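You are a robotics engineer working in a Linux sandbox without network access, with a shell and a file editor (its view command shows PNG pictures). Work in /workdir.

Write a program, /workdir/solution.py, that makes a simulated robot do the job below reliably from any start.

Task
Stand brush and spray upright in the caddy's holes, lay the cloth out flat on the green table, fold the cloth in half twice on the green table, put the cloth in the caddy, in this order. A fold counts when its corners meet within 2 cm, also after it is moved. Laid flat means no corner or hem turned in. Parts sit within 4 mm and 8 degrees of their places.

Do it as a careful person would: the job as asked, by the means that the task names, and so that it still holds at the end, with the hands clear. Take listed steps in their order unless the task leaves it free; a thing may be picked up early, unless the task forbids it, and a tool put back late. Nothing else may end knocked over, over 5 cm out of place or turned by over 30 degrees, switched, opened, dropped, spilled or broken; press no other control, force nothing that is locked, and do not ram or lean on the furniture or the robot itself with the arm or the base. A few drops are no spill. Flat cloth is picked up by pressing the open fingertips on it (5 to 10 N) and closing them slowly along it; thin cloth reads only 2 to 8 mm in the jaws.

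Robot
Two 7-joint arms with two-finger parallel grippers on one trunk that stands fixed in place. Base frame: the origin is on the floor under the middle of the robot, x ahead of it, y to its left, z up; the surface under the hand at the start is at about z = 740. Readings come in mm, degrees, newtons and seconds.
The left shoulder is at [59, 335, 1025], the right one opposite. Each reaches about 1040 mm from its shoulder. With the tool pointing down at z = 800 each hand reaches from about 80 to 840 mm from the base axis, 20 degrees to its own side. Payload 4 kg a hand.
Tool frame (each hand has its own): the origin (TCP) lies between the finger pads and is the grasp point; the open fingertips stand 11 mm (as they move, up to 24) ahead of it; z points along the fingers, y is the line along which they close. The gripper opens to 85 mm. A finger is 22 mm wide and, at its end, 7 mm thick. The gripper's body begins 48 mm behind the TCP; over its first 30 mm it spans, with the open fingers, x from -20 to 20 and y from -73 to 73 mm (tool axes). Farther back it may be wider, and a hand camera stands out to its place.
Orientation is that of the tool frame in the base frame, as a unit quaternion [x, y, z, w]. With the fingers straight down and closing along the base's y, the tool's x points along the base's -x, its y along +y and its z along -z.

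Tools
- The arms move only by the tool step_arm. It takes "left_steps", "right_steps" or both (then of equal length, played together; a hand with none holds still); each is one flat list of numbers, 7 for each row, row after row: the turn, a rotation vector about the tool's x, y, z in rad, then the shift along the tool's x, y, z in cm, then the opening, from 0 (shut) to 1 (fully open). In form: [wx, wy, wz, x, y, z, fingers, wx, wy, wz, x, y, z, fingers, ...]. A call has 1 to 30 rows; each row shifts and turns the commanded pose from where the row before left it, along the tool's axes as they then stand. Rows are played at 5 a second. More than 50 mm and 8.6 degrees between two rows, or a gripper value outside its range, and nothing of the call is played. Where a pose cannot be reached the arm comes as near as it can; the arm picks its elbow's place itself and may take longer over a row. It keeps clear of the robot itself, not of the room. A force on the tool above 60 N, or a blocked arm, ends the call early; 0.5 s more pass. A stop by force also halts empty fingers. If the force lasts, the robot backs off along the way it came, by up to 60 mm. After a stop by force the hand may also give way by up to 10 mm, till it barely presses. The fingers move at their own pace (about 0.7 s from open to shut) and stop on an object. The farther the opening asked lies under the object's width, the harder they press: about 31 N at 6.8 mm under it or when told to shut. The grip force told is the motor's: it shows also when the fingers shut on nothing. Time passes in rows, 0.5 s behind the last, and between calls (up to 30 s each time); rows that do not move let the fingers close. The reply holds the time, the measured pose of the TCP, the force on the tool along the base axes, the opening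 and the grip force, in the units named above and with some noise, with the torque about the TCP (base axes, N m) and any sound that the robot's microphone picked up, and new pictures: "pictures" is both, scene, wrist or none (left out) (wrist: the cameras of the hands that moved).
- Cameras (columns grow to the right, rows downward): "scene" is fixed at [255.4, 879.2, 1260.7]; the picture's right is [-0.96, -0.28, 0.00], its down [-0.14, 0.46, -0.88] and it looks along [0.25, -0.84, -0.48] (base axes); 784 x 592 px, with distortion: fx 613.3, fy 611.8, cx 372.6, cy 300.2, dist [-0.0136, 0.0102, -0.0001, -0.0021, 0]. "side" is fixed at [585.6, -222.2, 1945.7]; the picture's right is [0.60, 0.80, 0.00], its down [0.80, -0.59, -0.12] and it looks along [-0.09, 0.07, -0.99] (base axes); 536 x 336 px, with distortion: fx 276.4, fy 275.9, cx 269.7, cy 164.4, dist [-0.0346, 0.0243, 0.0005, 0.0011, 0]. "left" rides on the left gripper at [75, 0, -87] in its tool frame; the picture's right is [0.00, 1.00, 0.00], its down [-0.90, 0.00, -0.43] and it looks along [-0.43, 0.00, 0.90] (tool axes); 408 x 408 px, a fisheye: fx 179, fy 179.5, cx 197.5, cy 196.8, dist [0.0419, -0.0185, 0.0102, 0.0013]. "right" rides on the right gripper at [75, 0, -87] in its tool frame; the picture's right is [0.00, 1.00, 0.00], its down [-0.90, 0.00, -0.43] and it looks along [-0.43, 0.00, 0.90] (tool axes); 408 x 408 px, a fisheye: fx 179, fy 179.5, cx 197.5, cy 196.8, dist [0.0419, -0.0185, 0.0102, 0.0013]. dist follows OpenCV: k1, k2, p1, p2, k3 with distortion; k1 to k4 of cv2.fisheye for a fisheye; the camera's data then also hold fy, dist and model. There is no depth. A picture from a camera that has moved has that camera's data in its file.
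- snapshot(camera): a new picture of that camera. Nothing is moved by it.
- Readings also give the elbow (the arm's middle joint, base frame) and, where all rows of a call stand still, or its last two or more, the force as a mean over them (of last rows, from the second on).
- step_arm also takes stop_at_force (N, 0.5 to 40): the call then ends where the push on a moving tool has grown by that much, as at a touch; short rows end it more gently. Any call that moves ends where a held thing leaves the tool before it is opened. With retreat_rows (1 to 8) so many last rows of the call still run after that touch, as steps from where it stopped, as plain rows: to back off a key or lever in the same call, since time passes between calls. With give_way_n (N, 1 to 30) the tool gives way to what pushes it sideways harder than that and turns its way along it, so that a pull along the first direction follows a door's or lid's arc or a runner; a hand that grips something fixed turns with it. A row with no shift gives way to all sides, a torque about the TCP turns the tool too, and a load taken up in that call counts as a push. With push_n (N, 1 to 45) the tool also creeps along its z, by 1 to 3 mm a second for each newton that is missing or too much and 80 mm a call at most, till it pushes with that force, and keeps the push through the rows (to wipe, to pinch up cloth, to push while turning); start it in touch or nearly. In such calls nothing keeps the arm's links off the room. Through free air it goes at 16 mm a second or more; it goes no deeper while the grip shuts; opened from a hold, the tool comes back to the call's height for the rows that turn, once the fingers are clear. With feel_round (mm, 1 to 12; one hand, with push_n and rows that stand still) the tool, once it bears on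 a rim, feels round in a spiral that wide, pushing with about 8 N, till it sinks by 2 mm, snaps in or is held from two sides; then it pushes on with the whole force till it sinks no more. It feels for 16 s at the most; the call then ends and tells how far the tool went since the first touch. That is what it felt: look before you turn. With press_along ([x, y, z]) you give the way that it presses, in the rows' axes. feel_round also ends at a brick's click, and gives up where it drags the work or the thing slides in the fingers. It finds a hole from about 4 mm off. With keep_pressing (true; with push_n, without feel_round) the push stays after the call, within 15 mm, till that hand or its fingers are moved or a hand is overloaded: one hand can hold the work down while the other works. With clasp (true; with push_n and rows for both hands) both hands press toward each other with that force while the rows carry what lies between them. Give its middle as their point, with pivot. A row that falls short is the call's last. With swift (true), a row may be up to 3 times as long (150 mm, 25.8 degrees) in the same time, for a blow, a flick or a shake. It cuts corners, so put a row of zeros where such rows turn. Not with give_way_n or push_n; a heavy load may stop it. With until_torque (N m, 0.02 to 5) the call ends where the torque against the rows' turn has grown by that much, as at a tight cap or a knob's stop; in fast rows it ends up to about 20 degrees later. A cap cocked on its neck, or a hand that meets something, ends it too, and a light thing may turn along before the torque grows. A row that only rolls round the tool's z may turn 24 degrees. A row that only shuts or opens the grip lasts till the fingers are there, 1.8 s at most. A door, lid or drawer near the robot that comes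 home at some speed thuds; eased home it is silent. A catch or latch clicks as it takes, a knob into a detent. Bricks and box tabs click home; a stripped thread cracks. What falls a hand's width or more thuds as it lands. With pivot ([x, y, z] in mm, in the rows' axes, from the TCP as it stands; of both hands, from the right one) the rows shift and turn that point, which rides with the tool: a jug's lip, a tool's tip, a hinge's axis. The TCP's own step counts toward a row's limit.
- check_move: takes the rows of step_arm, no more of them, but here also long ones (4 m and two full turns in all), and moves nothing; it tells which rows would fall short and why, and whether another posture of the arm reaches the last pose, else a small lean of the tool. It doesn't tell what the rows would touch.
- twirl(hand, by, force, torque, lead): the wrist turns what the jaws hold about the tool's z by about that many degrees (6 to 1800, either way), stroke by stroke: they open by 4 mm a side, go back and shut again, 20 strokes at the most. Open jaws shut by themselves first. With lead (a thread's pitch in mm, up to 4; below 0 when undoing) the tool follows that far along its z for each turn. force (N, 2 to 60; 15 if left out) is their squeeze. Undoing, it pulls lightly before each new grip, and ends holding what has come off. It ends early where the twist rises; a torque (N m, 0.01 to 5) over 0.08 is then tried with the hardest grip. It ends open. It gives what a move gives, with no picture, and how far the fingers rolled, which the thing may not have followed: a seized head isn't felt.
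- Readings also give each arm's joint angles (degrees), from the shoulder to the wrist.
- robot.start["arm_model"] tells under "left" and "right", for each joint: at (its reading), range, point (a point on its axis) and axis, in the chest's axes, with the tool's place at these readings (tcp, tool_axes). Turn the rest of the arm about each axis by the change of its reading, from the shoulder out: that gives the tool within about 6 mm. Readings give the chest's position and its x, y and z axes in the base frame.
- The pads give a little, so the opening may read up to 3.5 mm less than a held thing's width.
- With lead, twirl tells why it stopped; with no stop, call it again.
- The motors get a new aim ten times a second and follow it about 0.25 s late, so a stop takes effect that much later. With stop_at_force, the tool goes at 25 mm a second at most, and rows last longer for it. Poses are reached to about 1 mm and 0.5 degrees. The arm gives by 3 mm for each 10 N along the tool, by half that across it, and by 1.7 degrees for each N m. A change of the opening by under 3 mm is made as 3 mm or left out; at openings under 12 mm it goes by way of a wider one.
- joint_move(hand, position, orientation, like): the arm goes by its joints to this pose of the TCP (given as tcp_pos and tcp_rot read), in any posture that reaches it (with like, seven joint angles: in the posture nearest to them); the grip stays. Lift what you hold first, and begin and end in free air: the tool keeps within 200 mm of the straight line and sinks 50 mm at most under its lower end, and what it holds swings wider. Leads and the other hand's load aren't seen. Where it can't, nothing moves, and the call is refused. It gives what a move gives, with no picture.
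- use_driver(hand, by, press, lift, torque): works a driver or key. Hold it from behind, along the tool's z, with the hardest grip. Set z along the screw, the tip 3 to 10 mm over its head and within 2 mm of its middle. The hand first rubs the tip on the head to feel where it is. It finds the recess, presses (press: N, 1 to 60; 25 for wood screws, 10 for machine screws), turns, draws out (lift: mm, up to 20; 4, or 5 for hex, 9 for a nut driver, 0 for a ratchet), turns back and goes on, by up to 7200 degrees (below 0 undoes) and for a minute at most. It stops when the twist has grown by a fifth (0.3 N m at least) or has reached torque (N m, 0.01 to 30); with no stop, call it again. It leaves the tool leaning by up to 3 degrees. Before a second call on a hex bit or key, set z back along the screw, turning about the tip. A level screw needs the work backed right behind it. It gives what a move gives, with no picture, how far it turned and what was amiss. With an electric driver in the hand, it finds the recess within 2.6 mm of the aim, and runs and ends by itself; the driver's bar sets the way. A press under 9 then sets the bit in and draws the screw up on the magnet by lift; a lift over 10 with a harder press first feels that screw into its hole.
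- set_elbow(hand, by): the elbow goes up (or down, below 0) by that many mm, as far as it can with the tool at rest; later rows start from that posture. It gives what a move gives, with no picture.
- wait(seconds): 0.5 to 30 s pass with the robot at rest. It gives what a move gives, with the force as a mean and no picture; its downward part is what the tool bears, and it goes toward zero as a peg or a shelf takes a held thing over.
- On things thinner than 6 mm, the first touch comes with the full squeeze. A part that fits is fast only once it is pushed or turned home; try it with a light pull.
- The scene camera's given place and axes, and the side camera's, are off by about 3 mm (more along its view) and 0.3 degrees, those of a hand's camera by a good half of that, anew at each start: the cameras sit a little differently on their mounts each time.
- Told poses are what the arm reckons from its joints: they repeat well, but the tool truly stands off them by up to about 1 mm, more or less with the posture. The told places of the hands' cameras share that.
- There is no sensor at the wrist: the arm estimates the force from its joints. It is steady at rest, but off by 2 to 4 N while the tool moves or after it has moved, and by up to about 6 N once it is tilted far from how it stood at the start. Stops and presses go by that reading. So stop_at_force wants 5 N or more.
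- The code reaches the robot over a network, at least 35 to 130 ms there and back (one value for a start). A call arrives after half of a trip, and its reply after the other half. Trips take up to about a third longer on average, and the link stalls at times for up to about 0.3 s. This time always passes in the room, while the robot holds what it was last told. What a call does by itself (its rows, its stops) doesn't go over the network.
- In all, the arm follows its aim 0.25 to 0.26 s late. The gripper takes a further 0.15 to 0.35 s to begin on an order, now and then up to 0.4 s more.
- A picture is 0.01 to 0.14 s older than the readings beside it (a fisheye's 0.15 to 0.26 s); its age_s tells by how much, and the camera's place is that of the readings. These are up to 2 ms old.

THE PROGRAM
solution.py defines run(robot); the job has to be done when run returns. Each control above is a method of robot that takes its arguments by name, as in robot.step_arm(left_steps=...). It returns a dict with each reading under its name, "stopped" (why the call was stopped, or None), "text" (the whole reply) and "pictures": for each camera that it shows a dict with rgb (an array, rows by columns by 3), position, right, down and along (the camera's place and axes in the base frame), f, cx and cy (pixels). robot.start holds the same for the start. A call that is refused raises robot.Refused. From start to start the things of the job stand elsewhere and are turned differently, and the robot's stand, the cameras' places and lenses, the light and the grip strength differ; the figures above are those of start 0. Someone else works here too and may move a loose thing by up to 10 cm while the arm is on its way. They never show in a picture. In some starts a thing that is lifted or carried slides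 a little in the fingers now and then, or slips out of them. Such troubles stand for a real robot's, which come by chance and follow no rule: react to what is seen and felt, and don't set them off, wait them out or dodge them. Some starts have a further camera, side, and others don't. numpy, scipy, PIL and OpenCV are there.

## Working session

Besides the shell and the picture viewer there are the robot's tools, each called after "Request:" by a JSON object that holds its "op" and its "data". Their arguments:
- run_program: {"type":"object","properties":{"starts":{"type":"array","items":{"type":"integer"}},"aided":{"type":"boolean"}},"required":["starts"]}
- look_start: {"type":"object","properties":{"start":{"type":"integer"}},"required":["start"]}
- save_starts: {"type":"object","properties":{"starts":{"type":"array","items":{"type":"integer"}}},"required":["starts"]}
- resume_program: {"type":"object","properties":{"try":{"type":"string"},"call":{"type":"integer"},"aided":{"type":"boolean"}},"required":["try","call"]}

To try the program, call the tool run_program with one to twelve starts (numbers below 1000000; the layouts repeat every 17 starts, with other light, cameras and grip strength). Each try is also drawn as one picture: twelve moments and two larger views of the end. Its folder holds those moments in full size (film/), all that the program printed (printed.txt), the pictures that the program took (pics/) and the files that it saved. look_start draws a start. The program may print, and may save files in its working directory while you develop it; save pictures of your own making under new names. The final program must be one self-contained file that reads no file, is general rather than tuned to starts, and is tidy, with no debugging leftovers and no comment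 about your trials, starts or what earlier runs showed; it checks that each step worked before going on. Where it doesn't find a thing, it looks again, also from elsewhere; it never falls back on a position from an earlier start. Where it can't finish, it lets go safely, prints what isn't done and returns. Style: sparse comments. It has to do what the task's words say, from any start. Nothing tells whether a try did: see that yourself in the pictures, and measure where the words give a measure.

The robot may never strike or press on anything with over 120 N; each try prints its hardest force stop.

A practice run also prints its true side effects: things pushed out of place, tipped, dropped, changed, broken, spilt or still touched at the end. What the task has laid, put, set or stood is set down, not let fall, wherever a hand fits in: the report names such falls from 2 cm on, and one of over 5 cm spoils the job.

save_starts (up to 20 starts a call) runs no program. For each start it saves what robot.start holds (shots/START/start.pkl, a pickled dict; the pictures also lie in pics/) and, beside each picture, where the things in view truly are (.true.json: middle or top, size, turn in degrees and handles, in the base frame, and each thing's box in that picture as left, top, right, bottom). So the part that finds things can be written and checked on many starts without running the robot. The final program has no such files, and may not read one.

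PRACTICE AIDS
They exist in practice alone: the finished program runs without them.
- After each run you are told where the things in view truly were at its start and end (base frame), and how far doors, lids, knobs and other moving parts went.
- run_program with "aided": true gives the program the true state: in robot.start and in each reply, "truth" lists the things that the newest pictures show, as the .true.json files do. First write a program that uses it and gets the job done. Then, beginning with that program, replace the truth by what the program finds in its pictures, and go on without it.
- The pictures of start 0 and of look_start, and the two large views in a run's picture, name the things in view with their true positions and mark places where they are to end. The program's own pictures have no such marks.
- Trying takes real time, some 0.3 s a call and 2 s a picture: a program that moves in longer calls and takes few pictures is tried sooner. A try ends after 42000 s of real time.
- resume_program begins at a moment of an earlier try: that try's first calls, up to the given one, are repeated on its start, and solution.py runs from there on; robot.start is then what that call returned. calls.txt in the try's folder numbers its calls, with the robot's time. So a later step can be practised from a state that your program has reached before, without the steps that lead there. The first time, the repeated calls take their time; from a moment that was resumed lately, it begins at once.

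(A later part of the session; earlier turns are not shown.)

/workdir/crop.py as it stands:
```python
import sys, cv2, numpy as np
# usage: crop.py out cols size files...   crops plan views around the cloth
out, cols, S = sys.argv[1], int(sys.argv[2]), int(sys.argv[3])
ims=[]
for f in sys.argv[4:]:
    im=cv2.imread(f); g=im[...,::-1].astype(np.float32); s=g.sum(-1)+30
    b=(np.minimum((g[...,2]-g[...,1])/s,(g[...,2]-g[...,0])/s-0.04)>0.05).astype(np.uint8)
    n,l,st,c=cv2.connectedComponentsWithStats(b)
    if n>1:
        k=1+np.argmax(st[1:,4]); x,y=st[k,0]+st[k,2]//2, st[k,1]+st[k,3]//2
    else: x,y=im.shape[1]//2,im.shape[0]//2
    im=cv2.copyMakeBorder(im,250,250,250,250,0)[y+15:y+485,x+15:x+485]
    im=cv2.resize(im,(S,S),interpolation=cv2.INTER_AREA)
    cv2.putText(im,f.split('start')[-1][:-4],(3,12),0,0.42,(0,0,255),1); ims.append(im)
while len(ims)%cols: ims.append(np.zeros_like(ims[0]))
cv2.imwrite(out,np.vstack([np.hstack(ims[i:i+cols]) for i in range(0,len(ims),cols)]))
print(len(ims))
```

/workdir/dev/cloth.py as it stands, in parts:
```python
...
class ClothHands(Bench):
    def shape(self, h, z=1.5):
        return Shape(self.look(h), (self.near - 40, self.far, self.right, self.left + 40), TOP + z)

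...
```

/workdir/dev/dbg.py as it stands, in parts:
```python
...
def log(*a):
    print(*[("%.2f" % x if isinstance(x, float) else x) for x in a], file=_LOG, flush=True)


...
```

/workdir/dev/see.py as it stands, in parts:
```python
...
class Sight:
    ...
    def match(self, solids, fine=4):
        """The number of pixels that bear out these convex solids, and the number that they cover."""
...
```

```bash
cd /workdir; python3 b3.py 028
```

```text
## 36 
  A0.18 03first@36 w4.4 04hang 05hang taut 353.27 of 357.71 06tent@62 w2.7 taut 270.04 of 275.00 
  A0.93 st8 sk9 [277, 303, 305, 320] 07relay1@74 w2.4/3.7 
  A0.98 st13 sk13 [282, 312, 314, 315] 08relay-1@86 w2.4/2.4 
  A0.85 st9 sk2 [253, 263, 314, 318] 09relay-1@97 w4.4/3.7 
  A0.84 10relay-1@108 w4.1/4.1 
  A0.83 11first@119 w2.0 12hang taut 340.11 of 346.88 13tent@135 14hang taut 347.89 of 353.45 15tent@147 w2.7 !#153force taut 258.96 of 275.00 
  A0.45 st112 sk86 [66, 122, 319, 363] 16first@159 w2.7 17hang taut 371.62 of 376.12 18tent@176 w3.1 !#182force taut 247.02 of 275.00 
  A0.47 st10 sk107 [9, 303, 306, 401] 19end0@188 TROUBLE cap end real 3990.51 t 436.50 done 2
## 37 
  A0.21 st41 sk59 [64, 72, 228, 232] 03first@36 w4.1 04hang 05hang taut 343.17 of 348.81 06tent@66 07hang taut 328.64 of 334.29 08tent@78 w1.1 taut 269.80 of 275.00 
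  A0.78 09relay-1@90 w9.7/2.7 
  A0.79 10relay-1@102 w10.0/9.7 
  A0.69 11relay1@113 w2.7/2.7 
  A0.84 12relay1@125 w2.7/3.5 
  A0.84 13first@136 w2.4 14hang taut 372.60 of 378.43 15tent@152 w0.0 
  A0.44 st100 sk45 [38, 122, 334, 365] 16first@161 w3.5 17hang taut 314.92 of 319.79 18tent@177 w2.4 !#182LOST 
  A0.23 st43 sk7 [55, 92, 224, 261] NOTWHOLE 19end0@189 TROUBLE cap end real 4215.27 t 436.20 done 2
## 38 
  A0.18 03first@41 w4.1 04hang 05hang !#60force taut 312.01 of 338.43 06tent@64 w2.3 !#70force taut 254.30 of 275.00 
  A0.78 07first@76 w2.3 08hang taut 356.74 of 362.49 09tent@92 w3.5 !#98force taut 242.03 of 275.00 
  A0.84 10relay1@104 w3.2/2.9 
  A0.92 st13 sk19 [293, 298, 302, 316] 11relay1@116 w2.9/2.9 
  A0.94 st7 sk12 [292, 299, 308, 308] 12relay-1@128 w2.3/2.9 
  A0.92 st6 sk5 [273, 303, 307, 309] 13relay1@139 w2.9/2.9 
  A0.82 14first@151 w2.9 15hang taut 364.38 of 369.70 16tent@167 w2.3 taut 268.74 of 275.00 
  A0.84 17end0@179 TROUBLE cap end real 3983.26 t 432.70 done 2
## 39 
  A0.21 st24 sk25 [63, 113, 192, 201] 03first@40 w3.2 04hang taut 321.30 of 327.06 05tent@56 w2.3 !#62force taut 262.75 of 275.00 
  A0.92 st11 sk22 [286, 298, 307, 308] 06first@68 w0.0 
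  A0.94 st6 sk19 [300, 304, 307, 311] 07relay1@76 w2.3/2.9 
  A0.91 st10 sk5 [269, 307, 308, 312] 08relay1@87 w2.9/3.5 
  A0.79 09first@98 w4.3 10hang taut 327.58 of 332.84 11tent@115 w2.3 !#121force taut 208.77 of 275.00 
  A0.34 st101 sk2 [0, 58, 339, 340] NOTWHOLE 12first@128 w2.9 13hang taut 347.24 of 352.56 14tent@144 w3.2 !#150force taut 259.35 of 275.00 
  A0.39 st43 sk106 [48, 215, 301, 344] 15first@156 w3.5 16hang taut 340.13 of 345.89 17tent@172 w3.2 !#178force taut 252.27 of 275.00 
  A0.41 st36 sk101 [47, 218, 303, 362] 18first@184 w3.2 19hang taut 365.64 of 369.72 20tent@201 w2.9 taut 267.34 of 275.00 
  A0.46 st11 sk109 [30, 300, 307, 391] 21end0@213 TROUBLE cap end real 4624.86 t 483.80 done 2
## 40 
  A0.16 03first@38 w4.1 04hang 05hang taut 347.61 of 352.64 06tent@62 07hang taut 342.91 of 347.21 08tent@74 
  A0.31 st41 sk10 [169, 176, 183, 405] 09first@78 w3.5 10hang taut 326.31 of 330.69 11tent@94 w2.4 !#100force taut 238.37 of 275.00 
  A0.89 st15 sk30 [288, 302, 306, 307] 12relay1@106 w8.1/2.7 
  A0.89 st12 sk32 [269, 302, 309, 317] 13relay-1@118 w2.4/2.4 
  A0.95 st7 sk4 [284, 308, 310, 315] 14relay1@129 w2.4/2.7 
  A0.94 st7 sk1 [292, 295, 312, 312] 15relay-1@140 w2.4/8.9 
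  A0.95 st4 sk1 [294, 297, 314, 317] 16first@151 w2.4 17hang taut 383.63 of 388.06 18tent@167 w2.4 taut 265.07 of 275.00 
  A0.86 st14 sk27 [262, 290, 309, 311] 19first@179 w2.7 20hang taut 360.84 of 366.26 21tent@195 w2.4 !#201force taut 225.58 of 275.00 
  A0.85 st34 sk26 [262, 287, 310, 312] 22end0@207 TROUBLE cap end real 4271.86 t 464.60 done 2
## 41 
  A0.17 03first@39 w3.2 04hang taut 337.34 of 344.05 05tent@55 w1.6 taut 269.15 of 275.00 
  A0.70 06first@67 w2.4 07hang taut 377.91 of 384.34 08tent@83 w2.4 !#89force taut 245.67 of 275.00 
  A0.84 09relay1@95 w3.2/2.4 
  A0.92 st20 sk24 [287, 294, 305, 308] 10relay1@106 w2.4/3.6 
  A0.89 st20 sk4 [227, 306, 308, 312] 11relay1@117 w6.0/2.4 
  A0.92 st21 sk15 [286, 289, 305, 309] 12relay1@128 w9.2/2.8 
  A0.85 st20 sk0 [225, 292, 305, 309] 13first@139 w2.8 14hang taut 370.04 of 376.82 15tent@156 w2.4 taut 267.18 of 275.00 
  A0.87 st24 sk31 [259, 288, 302, 312] 16first@168 w2.8 17hang taut 371.35 of 375.56 18tent@184 w2.0 !#190force taut 249.24 of 275.00 
  A0.84 19end0@196 TROUBLE cap end real 4571.93 t 486.80 done 2
## 42 
  A0.22 st42 sk47 [85, 132, 187, 249] 03first@38 w4.4 04hang taut 324.96 of 334.25 05tent@55 06hang taut 350.24 of 354.60 07tent@67 w2.4 taut 268.34 of 275.00 
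  A0.89 st24 sk51 [256, 301, 309, 312] 08relay1@79 w2.4/2.7 
  A0.91 st6 sk0 [265, 304, 309, 313] 09relay1@91 w2.7/2.4 
  A0.93 st12 sk16 [282, 297, 307, 314] 10relay-1@102 w2.7/2.7 
  A0.97 st7 sk9 [294, 310, 311, 312] 11relay1@113 w5.4/3.1 
  A0.95 st7 sk4 [295, 299, 304, 312] 12first@124 w2.4 13hang taut 392.48 of 397.14 14tent@140 w2.7 taut 269.84 of 275.00 
  A0.79 15relay-1@152 w2.4/8.5 
  A0.91 st21 sk24 [266, 303, 320, 323] 16relay1@163 w2.4/2.7 
  A0.94 st11 sk5 [284, 303, 313, 318] 17end0@174 TROUBLE cap end real 3878.74 t 442.40 done 2
## 43 
  A0.22 st34 sk86 [93, 109, 174, 205] 03first@36 w4.3 04hang 05hang taut 324.61 of 329.10 06tent@60 w4.0 !#66force taut 217.34 of 275.00 
  A0.69 07relay-1@72 w2.3/2.3 
  A0.92 st15 sk7 [280, 307, 310, 313] 08relay1@83 w2.6/2.3 
  A0.85 st14 sk17 [263, 283, 317, 318] 09relay-1@94 w2.3/2.6 
  A0.93 st22 sk13 [294, 300, 308, 320] 10relay1@105 w2.6/2.3 
  A0.97 st13 sk2 [300, 301, 308, 308] 11first@117 w2.3 12hang taut 372.91 of 379.91 13tent@134 w2.6 !#140force taut 267.20 of 275.00 
  A0.86 st8 sk4 [269, 282, 296, 316] 14relay-1@146 w5.0/2.3 
  A0.94 st16 sk12 [296, 296, 305, 311] 15relay1@157 w3.3/2.3 
  A0.93 st9 sk0 [283, 290, 305, 309] 16first@168 w2.0 17hang taut 401.65 of 406.17 18tent@184 w2.3 taut 269.71 of 275.00 
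  A0.75 19end0@196 TROUBLE cap end real 4305.73 t 478.30 done 2
## 44 
## 45 
  A0.19 04first@50 w6.0 05hang taut 340.96 of 348.05 06tent@68 w1.2 !#74force taut 252.96 of 275.00 
  A0.24 st34 sk6 [48, 146, 227, 233] NOTWHOLE 07first@81 w5.2 08hang taut 356.01 of 360.24 09tent@97 w2.0 !#103force taut 240.30 of 275.00 
  A0.54 st53 sk148 [199, 256, 261, 299] 10first@109 w2.4 11hang taut 373.17 of 377.45 12tent@125 w2.8 taut 270.75 of 275.00 
  A0.90 st18 sk1 [267, 303, 304, 313] 13relay1@137 w2.4/3.2 
  A0.95 st10 sk11 [293, 296, 307, 311] 14relay-1@148 w2.8/2.8 
  A0.95 st9 sk9 [287, 304, 312, 313] 15first@159 w2.8 16hang taut 372.51 of 379.10 17tent@175 w2.4 taut 270.28 of 275.00 
  A0.81 18relay-1@187 w2.8/2.8 
  A0.82 19end0@199 TROUBLE cap end real 3844.70 t 443.60 done 2
## 51 
  A0.22 st42 sk73 [49, 118, 193, 226] 03first@36 w4.4 04hang 05hang taut 342.39 of 347.59 06tent@60 w2.4 !#66force taut 240.93 of 275.00 
  A0.70 07first@72 w2.8 08hang taut 366.38 of 371.02 09tent@89 w2.4 !#96force taut 261.07 of 275.00 
  A0.84 10first@102 w2.4 11hang taut 368.37 of 373.87 12tent@118 w2.8 taut 267.18 of 275.00 
  A0.83 13relay-1@131 w2.4/2.4 
  A0.90 st10 sk22 [282, 302, 304, 314] 14relay1@142 w2.8/2.8 
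  A0.89 st9 sk12 [276, 282, 311, 314] 15relay-1@154 w2.4/2.8 
  A0.86 st19 sk24 [261, 301, 301, 317] 16relay1@166 w2.8/2.4 
  A0.89 st12 sk3 [265, 301, 307, 313] 17end0@178 TROUBLE cap end real 4133.46 t 451.00 done 2
## 52 
  A0.15 03first@36 w3.6 04hang taut 303.71 of 308.18 05tent@53 w2.1 !#59force taut 254.80 of 275.00 
  A0.81 06relay-1@65 w2.9/2.9 
  A0.83 07relay1@77 w8.8/7.3 
  A0.82 08relay-1@88 w2.9/2.3 
  A0.83 09relay1@99 w2.9/7.5 
  A0.94 st9 sk8 [297, 307, 309, 314] 10first@110 w3.1 11hang taut 375.11 of 381.43 12tent@126 w1.6 taut 269.89 of 275.00 
  A0.46 st67 sk122 [24, 222, 318, 418] 13first@138 w2.3 14hang 15hang 16hang 
  A0.19 17first@174 w6.0 18hang 19hang taut 310.17 of 314.32 20tent@199 w2.3 !#205force taut 242.95 of 275.00 
  A0.69 21end0@211 TROUBLE cap end real 4806.23 t 497.30 done 2
```

```bash
cd /workdir && cut -c1-260 runs/028_start44/log.txt; python3 crop.py /tmp/a.png 7 245 $(for k in 36 37 38 39; do ls runs/028_start$k/*{relay,first,end}*.png | sort | tail -n +2 | head -7; done)
```

```text
  #1 t=0.9 {'hand': 'left', 'by': 200} | l [422.1, 183.0, 1080.3] F[0.1, 0.0, 0.0] w85.3 g0.0 j[2, 13, -26, 87, 6, 81, 152] left hand out of reach, approached as far as the arm can: row 1
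  #2 t=5.2  | l [463.5, 152.2, 1103.5] F[0.6, 0.6, 0.3] w85.3 g0.2 j[21, 18, -4, 75, 1, 88, 13] | r [425.0, -400.3, 1096.3] F[-1.0, 0.1, 0.1] w85.3 g0.1 j[-23, 9, -14, 88, 2, 84, -124]
  #3 t=9.6  | l [500.1, 124.5, 1123.6] F[1.3, 0.1, -0.1] w85.3 g0.0 j[36, 24, 19, 62, -8, 95, -109] | r [530.0, -245.2, 1123.3] F[-1.8, 1.0, -0.7] w85.3 g0.1 j[-5, 25, -27, 62, 11, 95, -109]
  #7 t=12.1  | l [590.2, 185.0, 1122.5] F[0.7, -0.6, -0.5] w85.3 g0.1 j[23, 35, 20, 44, -11, 102, -99] | r [620.1, -184.1, 1124.1] F[-1.5, -0.7, 1.0] w85.3 g0.0 j[8, 43, -23, 31, 16, 108, -110]
  #11 t=14.8  | l [409.4, 76.4, 1123.3] F[1.8, -0.2, 0.0] w85.3 g0.1 j[47, 16, 16, 74, -4, 91, -121] | r [440.0, -296.1, 1122.0] F[-1.5, 0.0, -0.3] w85.3 g0.1 j[-16, 11, -26, 82, 5, 89, -100]
table (180, 876, -482, 402) caddy [ 351.5 -335.8] 1.50 {1: np.float64(11.0), -1: np.float64(13.5)} true [535.0, -40.0, 740.0] [370.0, -330.0, 757.0]
  #15 t=17.4  | l [500.1, 124.6, 1122.8] F[1.5, -0.4, -1.2] w85.3 g0.0 j[35, 24, 19, 62, -8, 95, -109] | r [530.1, -244.2, 1123.2] F[-1.2, 0.6, -0.1] w85.3 g0.2 j[-5, 26, -28, 62, 12, 95, -109]
  #19 t=19.4  | l [590.0, 185.0, 1123.2] F[2.1, 0.1, 0.0] w85.3 g0.0 j[23, 35, 19, 44, -11, 102, -99] | r [619.2, -185.7, 1123.3] F[-1.2, 0.4, 0.2] w85.3 g0.1 j[8, 43, -24, 32, 17, 108, -110]
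  #23 t=22.0  | l [410.1, 74.3, 1123.2] F[2.4, 0.3, 0.1] w85.3 g0.0 j[47, 16, 16, 73, -5, 91, -122] | r [440.0, -294.1, 1123.3] F[-1.5, 0.1, 0.3] w85.3 g0.1 j[-16, 11, -27, 82, 5, 89, -100]
  #27 t=23.9  | l [499.8, 125.3, 1122.7] F[1.2, -1.1, -1.6] w85.3 g0.2 j[35, 24, 19, 62, -8, 95, -109] | r [530.0, -246.1, 1122.7] F[-1.0, 0.2, 1.1] w85.3 g0.1 j[-6, 26, -29, 63, 12, 94, -110]
TROUBLE the brush is not to be seen
end real 98.73 t 23.90 done 0
28
```

View /tmp/a.png

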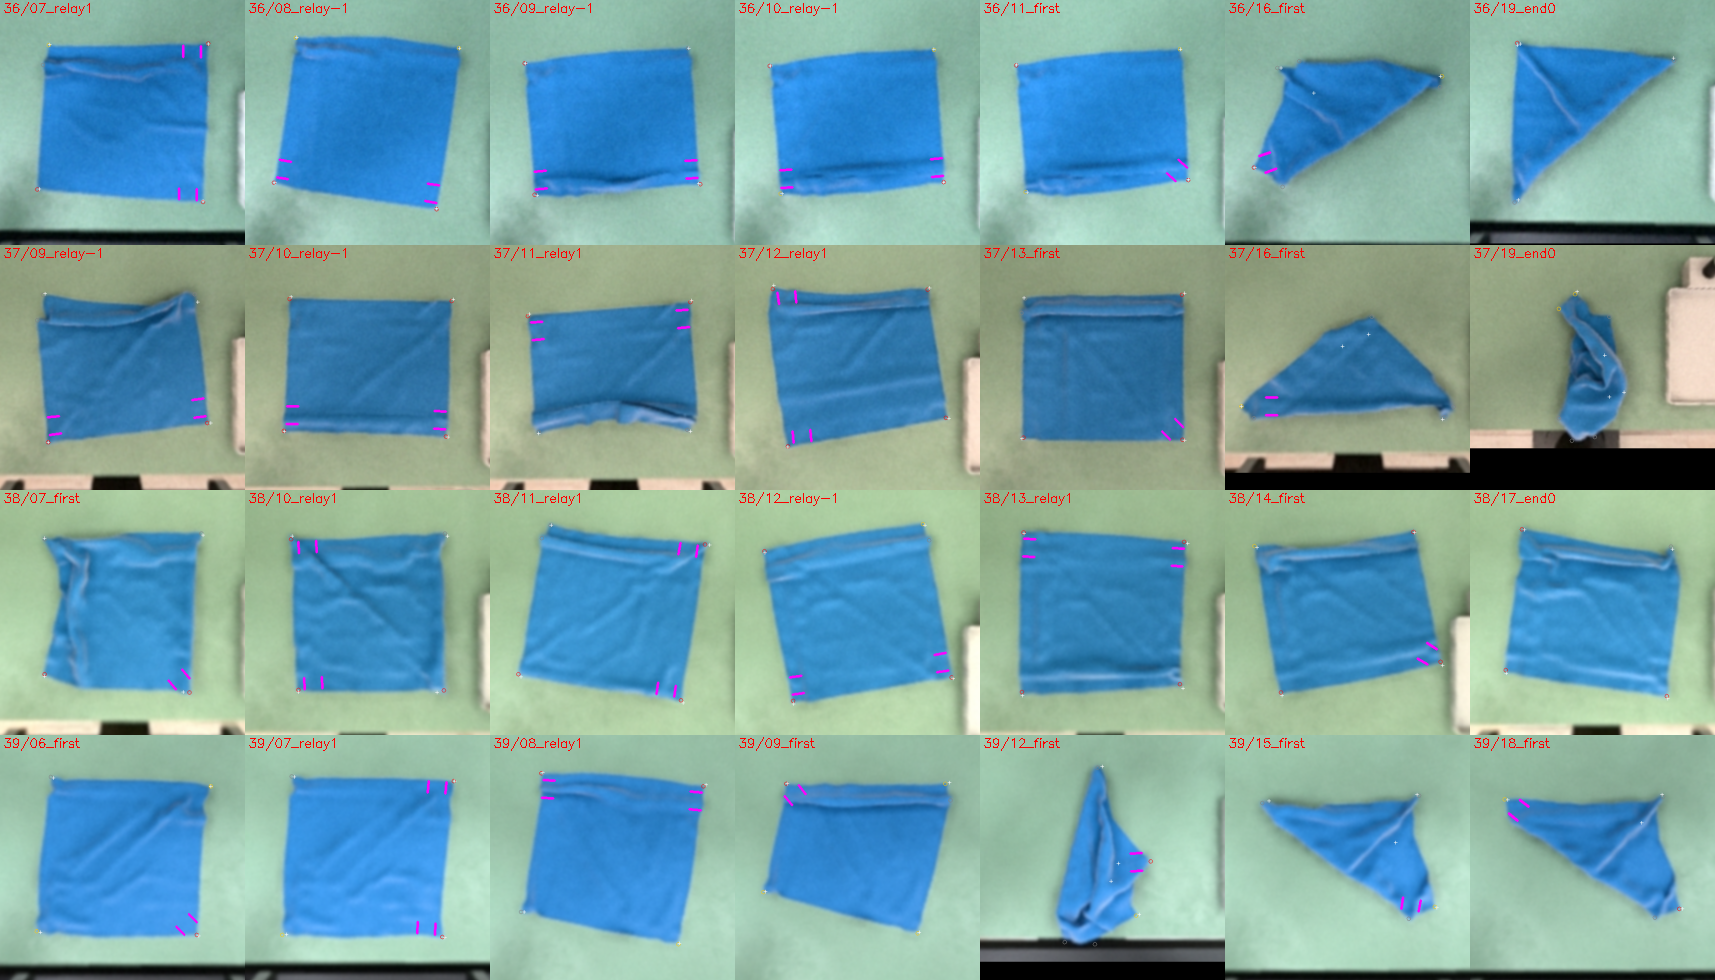

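```bash
cd /workdir && python3 crop.py /tmp/a.png 8 215 $(for k in 40 41 42 43 45 51 52; do ls runs/028_start$k/*{relay,first,end}*.png | sort | tail -n +2 | head -8; done); python3 b3.py 016 | cut -c1-170 | grep -v '^$' | head -90
```

```text
56
## 24 
  A0.19 03first@41 w6.8 04hang 05hang tent 312 got 322 06tent@68 w2.5 !#74force hem 259 
  A0.93 st29 sk16 [287, 303, 313, 315] 07relay@78 w2.5/3.1 hem 279 
  A0.92 st16 sk9 [288, 298, 302, 315] 08relay@87 w2.5/2.5 hem 279 
  A1.00 st5 sk3 [302, 305, 315, 316] 09fold@96 w2.8/2.5 10hung 
  A0.51 st13 sk7 [142, 148, 314, 318] 11fold@107 w3.7/4.3 12hung 
  A0.26 st21 sk7 [144, 150, 155, 158] gaps[18, 23, 28, 28, 31, 46] 13first@118 w3.1 14hang tent 295 got 304 15tent@134 w1.9 !#140force hem 235 
  A0.56 st32 sk68 [125, 278, 309, 314] 16end0@144 end real 2763.94 t 317.00 done 2
## 25 
  A0.22 st42 sk48 [84, 129, 186, 245] NOTWHOLE 03first@39 w1.9 04hang tent 356 got 367 05tent@55 w8.4 hem 269 
  A0.95 st7 sk25 [295, 301, 302, 309] 06relay@65 w2.9/2.9 hem 276 
  A0.93 st19 sk21 [288, 301, 305, 309] 07relay@75 w2.9/2.9 hem 276 
  A0.96 st8 sk10 [288, 300, 304, 314] 08relay@85 w2.9/2.4 hem 279 
  A0.97 st6 sk19 [295, 300, 308, 314] 09first@95 w1.9 10hang tent 385 got 396 11tent@111 w3.6 !#117force hem 249 
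  A0.50 st18 sk95 [30, 277, 305, 364] 12first@121 w3.1 13hang 14hang 15hang tent 341 got 351 16tent@155 w2.9 !#162force hem 260 
  A0.92 st9 sk12 [291, 298, 308, 309] 17end0@166 end real 3490.32 t 400.30 done 2
## 26 
  A0.22 st34 sk87 [94, 107, 172, 200] 03first@36 w4.1 04hang tent 292 got 303 05tent@52 w2.7 !#58force hem 231 
  A0.89 st25 sk6 [286, 296, 302, 312] 06relay@62 w2.7/2.4 hem 279 
  A0.98 st23 sk14 [272, 305, 310, 317] 07relay@71 w2.7/2.4 hem 272 
  A1.00 st15 sk11 [289, 306, 310, 313] 08relay@80 !#83LOST w2.7/2.7 hem 277 
  A1.00 st17 sk12 [287, 306, 313, 314] 09first@89 w2.4 10hang tent 371 got 381 11tent@105 w1.5 hem 269 
  A0.96 st18 sk36 [292, 296, 304, 310] 12relay@115 w2.7/3.2 hem 269 
  A0.98 st17 sk34 [293, 296, 305, 307] 13end0@124 end real 2462.30 t 309.20 done 2
## 27 
  A0.18 03first@35 w4.4 04hang tent 312 got 322 05tent@52 w2.3 hem 268 
  A0.87 st25 sk59 [234, 298, 310, 310] 06relay@63 w2.8/2.8 hem 277 
  A0.89 st37 sk52 [239, 297, 302, 321] 07first@72 w2.3 08hang tent 357 got 368 09tent@88 w2.1 !#94force hem 241 
  A0.92 st31 sk36 [274, 277, 308, 311] 10first@98 w2.8 11hang tent 371 got 380 12tent@114 w2.8 !#120force hem 253 
  A0.92 st29 sk54 [272, 301, 302, 307] 13first@124 w2.8 14hang tent 366 got 375 15tent@140 w2.3 !#146force hem 255 
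  A0.74 16end0@150 end real 3265.68 t 350.40 done 2
## 28 
  A0.19 03first@37 w2.0 04hang tent 337 got 348 05tent@54 w1.3 !#60force hem 264 !#61LOST 
  A0.24 st33 sk58 [60, 128, 190, 217] NOTWHOLE 06first@67 w2.0 07hang tent 312 got 324 08tent@83 w2.4 !#89force hem 240 
  A0.90 st21 sk10 [279, 282, 300, 312] 09relay@93 w2.4/2.4 hem 279 
  A0.92 st12 sk8 [274, 301, 309, 309] 10relay@102 w8.8/3.6 hem 276 
  A0.90 st16 sk30 [267, 275, 312, 318] 11first@111 w2.8 12hang tent 361 got 371 13tent@127 w2.4 !#133force hem 263 
  A0.78 14end0@137 end real 2903.69 t 335.70 done 2
## 29 
  A0.20 03first@38 w4.4 04hang 05hang tent 317 got 328 06tent@63 w2.4 !#69force hem 253 
  A0.90 st62 sk61 [209, 284, 309, 330] 07relay@73 w2.7/3.1 hem 276 
  A0.97 st22 sk28 [286, 289, 305, 312] 08first@82 w2.7 09hang tent 369 got 378 10tent@98 w2.0 !#104force hem 257 
  A0.93 st51 sk71 [227, 302, 304, 323] 11first@108 w3.1 12hang tent 371 got 381 13tent@124 w2.7 !#131force hem 256 
  A0.93 st40 sk67 [263, 288, 299, 307] 14end0@135 end real 2860.37 t 317.90 done 2
## 30 
  A0.18 03first@35 w3.9 04hang 05hang tent 327 got 336 06tent@61 w2.3 !#67force hem 248 
  A0.87 st36 sk67 [236, 279, 296, 309] 07first@71 w2.3 08hang tent 370 got 379 09tent@87 w2.1 hem 270 
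  A0.92 st18 sk50 [280, 294, 302, 311] 10relay@97 w2.3/3.1 hem 278 
  A0.91 st12 sk24 [287, 300, 307, 313] 11first@106 w2.9 12hang tent 339 got 349 13tent@122 w2.3 hem 270 
  A0.84 14end0@132 end real 2815.81 t 302.00 done 2
## 31 
  A0.21 st43 sk22 [53, 76, 199, 233] 04first@48 w4.8 05hang 06hang 07hang 
  A0.18 08first@83 w9.5 09hang 10hang tent 339 got 351 11tent@108 12hang tent 338 got 348 13tent@120 w3.5 !#126force hem 256 
  A0.48 st83 sk119 [56, 190, 299, 372] 14first@130 w2.0 15hang tent 370 got 382 16tent@146 w4.5 !#152force hem 249 
  A0.44 st14 sk195 [203, 216, 299, 309] 17end0@156 end real 3077.63 t 335.60 done 2
## 32 
  A0.18 03first@35 w4.3 04hang 05hang tent 317 got 328 06tent@61 w2.3 !#67force hem 251 
  A0.94 st16 sk18 [285, 306, 312, 316] 07relay@71 w2.3/2.3 hem 279 
  A0.89 st6 sk7 [276, 277, 311, 318] 08relay@80 w2.6/2.3 hem 278 
  A0.95 st13 sk6 [289, 301, 306, 314] 09relay@89 w2.3/2.6 hem 279 
  A0.82 10first@99 w2.6 11hang tent 335 got 345 12tent@115 w2.6 !#121force hem 250 
  A0.81 13relay@125 !#126 left , : row 9 (row 9: the arm would meet the other arm; short by 14.0 mm and 0. w6.3/2.6 hem 269 
  A0.98 st15 sk15 [276, 305, 308, 316] 14end0@134 end real 2799.72 t 321.40 done 2
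## 33 
  A0.19 03first@35 w3.3 04hang tent 297 got 306 05tent@52 w1.5 !#58force hem 257 
  A0.41 st33 sk60 [93, 180, 222, 297] 06first@62 w2.2 07hang tent 331 got 341 08tent@78 w1.9 !#84force hem 256 
  A0.95 st19 sk24 [302, 302, 306, 312] 09relay@88 w2.2/2.2 hem 279 
  A0.90 st7 sk27 [276, 293, 312, 314] 10relay@97 w2.2/2.2 hem 279 
  A0.88 st16 sk17 [250, 299, 308, 316] 11relay@106 w2.2/2.2 hem 279 
  A0.77 12end0@115 end real 2648.55 t 305.20 done 2
## 34 
  A0.23 st41 sk74 [48, 118, 192, 223] 03first@43 w4.9 04hang tent 316 got 325 05tent@60 w2.0 !#66force hem 235 
  A0.84 06first@70 w2.9 07hang tent 359 got 369 08tent@86 w2.3 !#92force hem 258 
  A0.87 st32 sk30 [255, 265, 282, 307] 09relay@96 w2.3/8.8 hem 274 
  A0.98 st17 sk13 [279, 305, 307, 312] 10first@105 w2.0 11hang tent 384 got 394 12tent@121 w2.9 !#127force hem 256 
  A0.94 st9 sk4 [296, 299, 306, 312] 13relay@131 w2.3/7.9 hem 279 
  A0.94 st14 sk8 [300, 300, 304, 308] 14end0@140 end real 2736.94 t 315.50 done 2
## 35 
  A0.15 04first@49 w4.4 05hang 06hang tent 352 got 363 07tent@72 w0.0 
  A0.50 st89 sk114 [9, 196, 323, 425] 08first@79 w2.0 09hang tent 360 got 370 10tent@95 w1.6 !#101force hem 264 
  A0.86 st10 sk41 [240, 308, 309, 311] 11relay@105 w2.4/2.8 hem 275 
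  A0.99 st8 sk3 [301, 301, 308, 318] 12fold@114 w2.8/2.8 13hung 
  A0.48 st7 sk0 [136, 152, 309, 312] 14fold@125 w4.0/4.0 15hung 
  A0.25 st8 sk9 [148, 149, 151, 154] gaps[11, 13, 19, 20, 22, 31] 16end3@136 end real 2411.11 t 300.90 done 5
```

View /tmp/a.png

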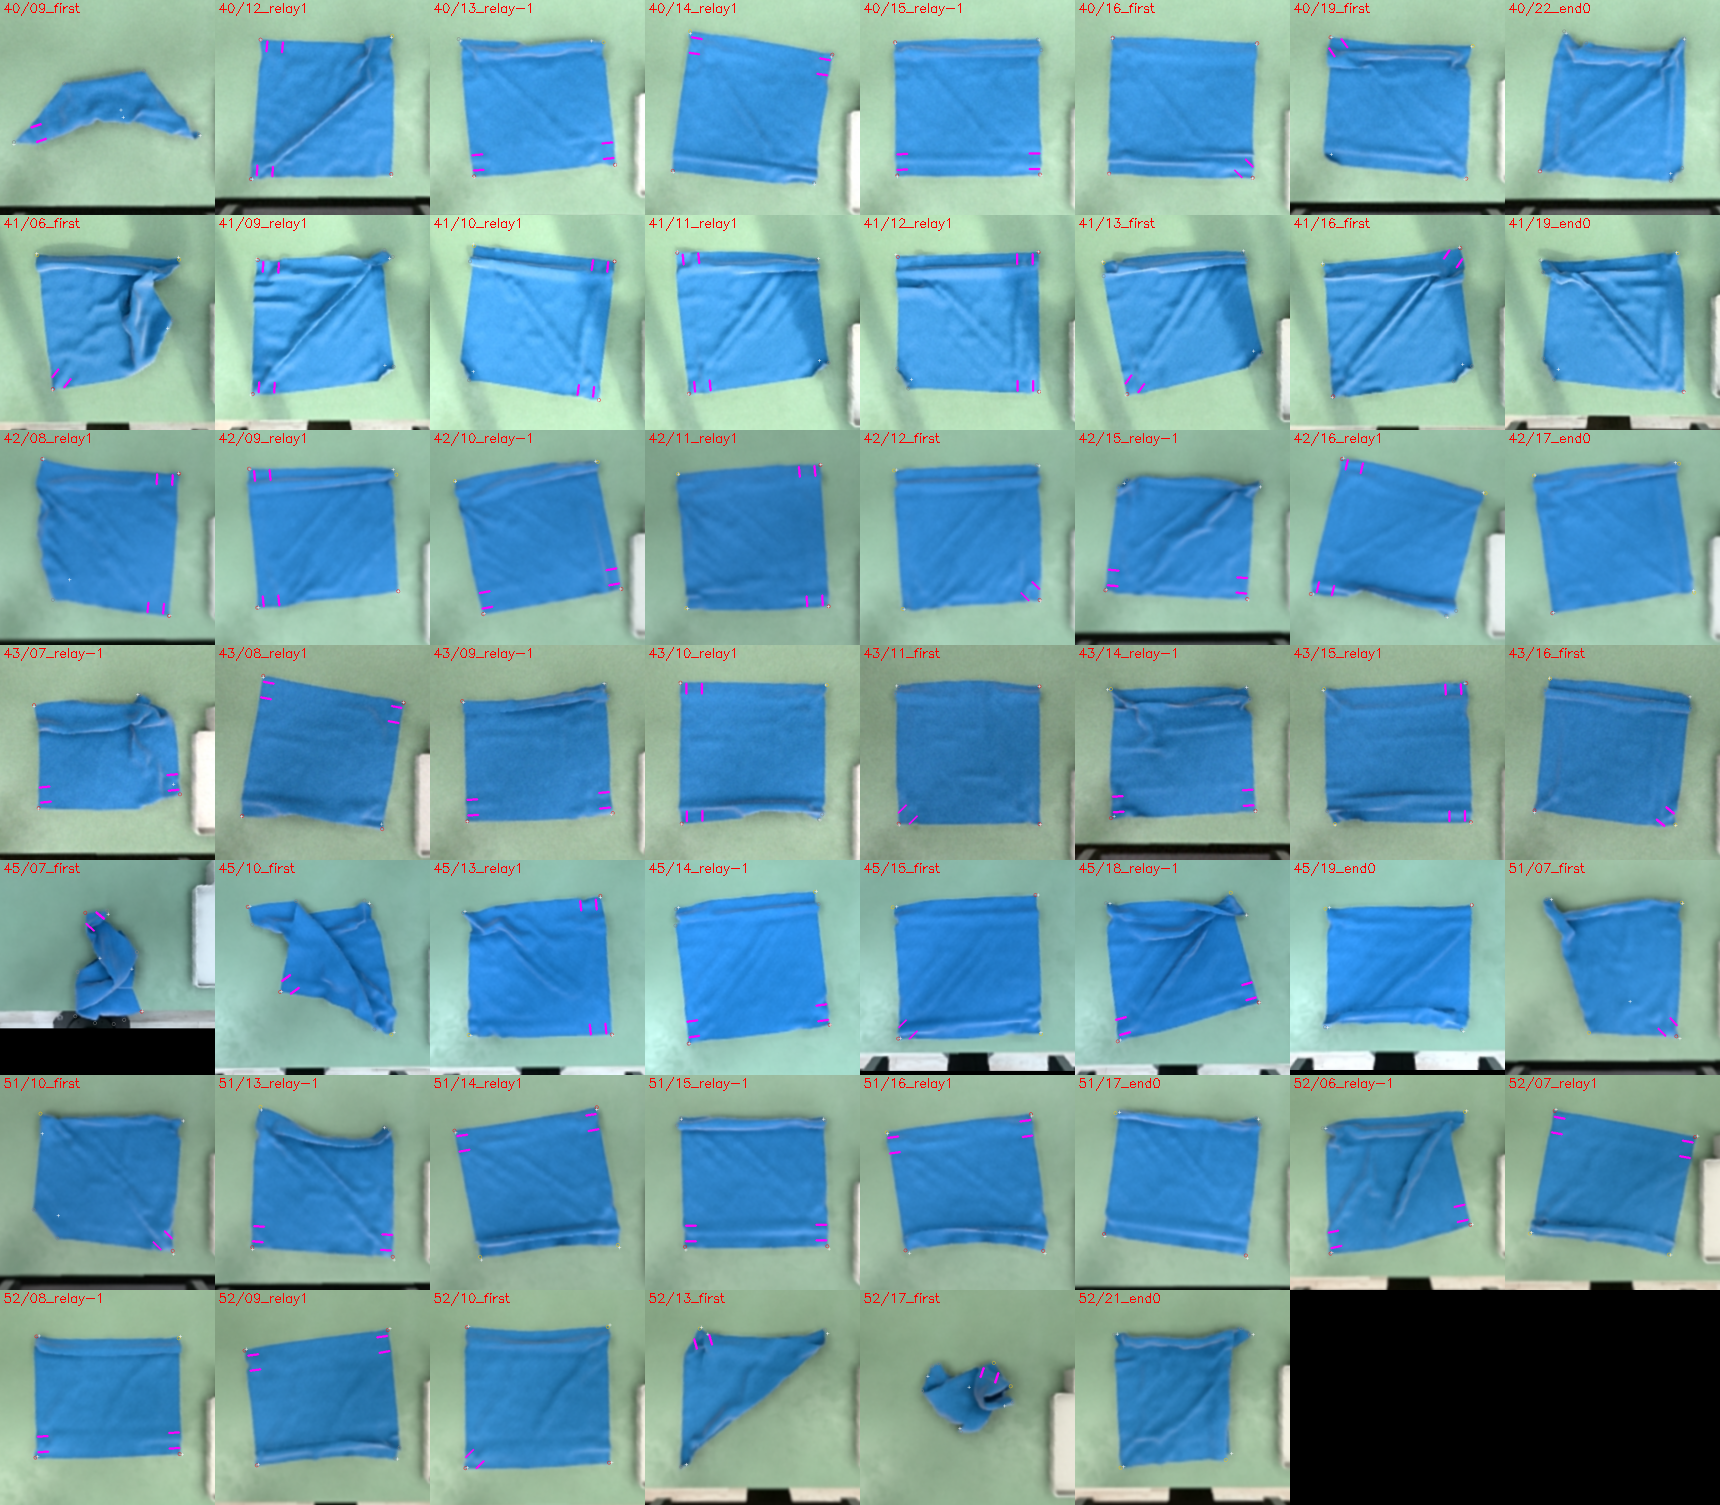

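```bash
cd /workdir && grep '^==' runs/028_start41/log.txt | cut -c1-170; ls runs/028_start44/pics | head -20; python3 - <<'E'
import cv2,numpy as np,re
ims=[]
for l in open('/workdir/runs/028_start41/log.txt'):
    m=re.match(r'== (\d+) (relay\S*|first|end0) .*true (\[\[.*\]\])',l)
    if m and int(m[1])>6:
        im=cv2.imread(f'/workdir/runs/028_start41/{m[1]}_{m[2]}.png'); H,W=im.shape[:2]
        c=eval(m[3])
        row=[cv2.resize(cv2.getRectSubPix(im,(70,70),(W-1-(p[1]+480),H-1-(p[0]-192))),None,fx=2.6,fy=2.6,interpolation=cv2.INTER_CUBIC) for p in c]
        ims.append(np.vstack(row))
cv2.imwrite('/tmp/a.png',np.hstack(ims))
d='/workdir/runs/028_start44/pics/'
import glob
fs=sorted(glob.glob(d+'*right.png'))[:3]
cv2.imwrite('/tmp/b.png',np.hstack([cv2.imread(f) for f in fs]+[cv2.resize(cv2.imread(sorted(glob.glob(d+'*scene.png'))[0]),(540,408))]))
E
```

```text
== 01 brush call=6 t=10.0 real=32 true [[577, 211, 741], [493, 225, 741], [390, 319, 741], [562, 260, 741]] top 791.0 open 0.18
== 02 spray call=19 t=33.3 real=124 true [[577, 211, 741], [493, 225, 741], [390, 319, 741], [562, 260, 741]] top 791.0 open 0.18
== 03 first call=39 t=74.2 real=241 true [[577, 211, 741], [493, 225, 741], [390, 319, 741], [562, 260, 741]] top 791.0 open 0.18
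== 04 hang call=48 t=91.6 real=467 true [[506, 51, 1259], [554, 67, 1093], [486, 60, 902], [484, 24, 987]] top 1272.0 open 0.11
== 05 tent call=55 t=109.1 real=707 true [[325, 206, 748], [464, 93, 741], [355, -180, 741], [374, -93, 741]] top 788.0 open 0.34
== 06 first call=67 t=139.0 real=1054 true [[309, 121, 744], [607, 155, 741], [599, -155, 741], [444, -131, 742]] top 776.0 open 0.71
== 07 hang call=76 t=165.2 real=1259 true [[518, -3, 1280], [604, 38, 1011], [506, 113, 872], [567, 47, 994]] top 1280.0 open 0.1
== 08 tent call=83 t=185.3 real=1496 true [[270, 245, 747], [496, 39, 761], [343, -187, 763], [478, 35, 741]] top 774.0 open 0.47
== 09 relay1 call=95 t=215.3 real=1842 true [[293, 170, 743], [590, 158, 746], [592, -133, 757], [358, -123, 762]] top 762.0 open 0.85
== 10 relay1 call=106 t=248.9 real=2200 true [[665, 145, 742], [627, -164, 744], [324, -129, 741], [386, 145, 762]] top 762.0 open 0.93
== 11 relay1 call=117 t=276.0 real=2417 true [[348, 125, 742], [659, 149, 749], [644, -160, 742], [421, -162, 762]] top 762.0 open 0.9
== 12 relay1 call=128 t=309.6 real=2711 true [[643, 155, 743], [649, -156, 747], [343, -159, 741], [370, 121, 762]] top 762.0 open 0.93
== 13 first call=139 t=339.3 real=2967 true [[334, 105, 743], [625, 156, 744], [649, -152, 741], [430, -174, 763]] top 763.0 open 0.87
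== 14 hang call=149 t=370.6 real=3238 true [[515, 0, 1282], [579, 3, 1005], [560, 98, 871], [526, 29, 997]] top 1282.0 open 0.1
== 15 tent call=156 t=388.0 real=3451 true [[248, 165, 742], [515, 39, 747], [355, -204, 741], [442, -16, 742]] top 784.0 open 0.47
== 16 first call=168 t=416.0 real=3754 true [[301, 142, 745], [594, 163, 746], [629, -136, 746], [373, -143, 761]] top 765.0 open 0.88
== 17 hang call=177 t=438.9 real=4020 true [[503, 91, 885], [533, -47, 997], [523, -49, 1256], [505, -11, 1034]] top 1269.0 open 0.1
== 18 tent call=184 t=456.5 real=4226 true [[349, 224, 760], [547, 15, 758], [343, -211, 748], [487, 11, 742]] top 778.0 open 0.49
== 19 end0 call=196 t=486.8 real=4572 true [[578, 146, 751], [594, -149, 754], [289, -165, 741], [339, 110, 759]] top 767.0 open 0.85
000_left.json
000_left.png
000_right.json
000_right.png
000_scene.json
000_scene.png
000_side.json
000_side.png
005_right.json
005_right.png
006_left.json
006_left.png
007_scene.json
007_scene.png
009_right.json
009_right.png
010_left.json
010_left.png
011_scene.json
011_scene.png
```

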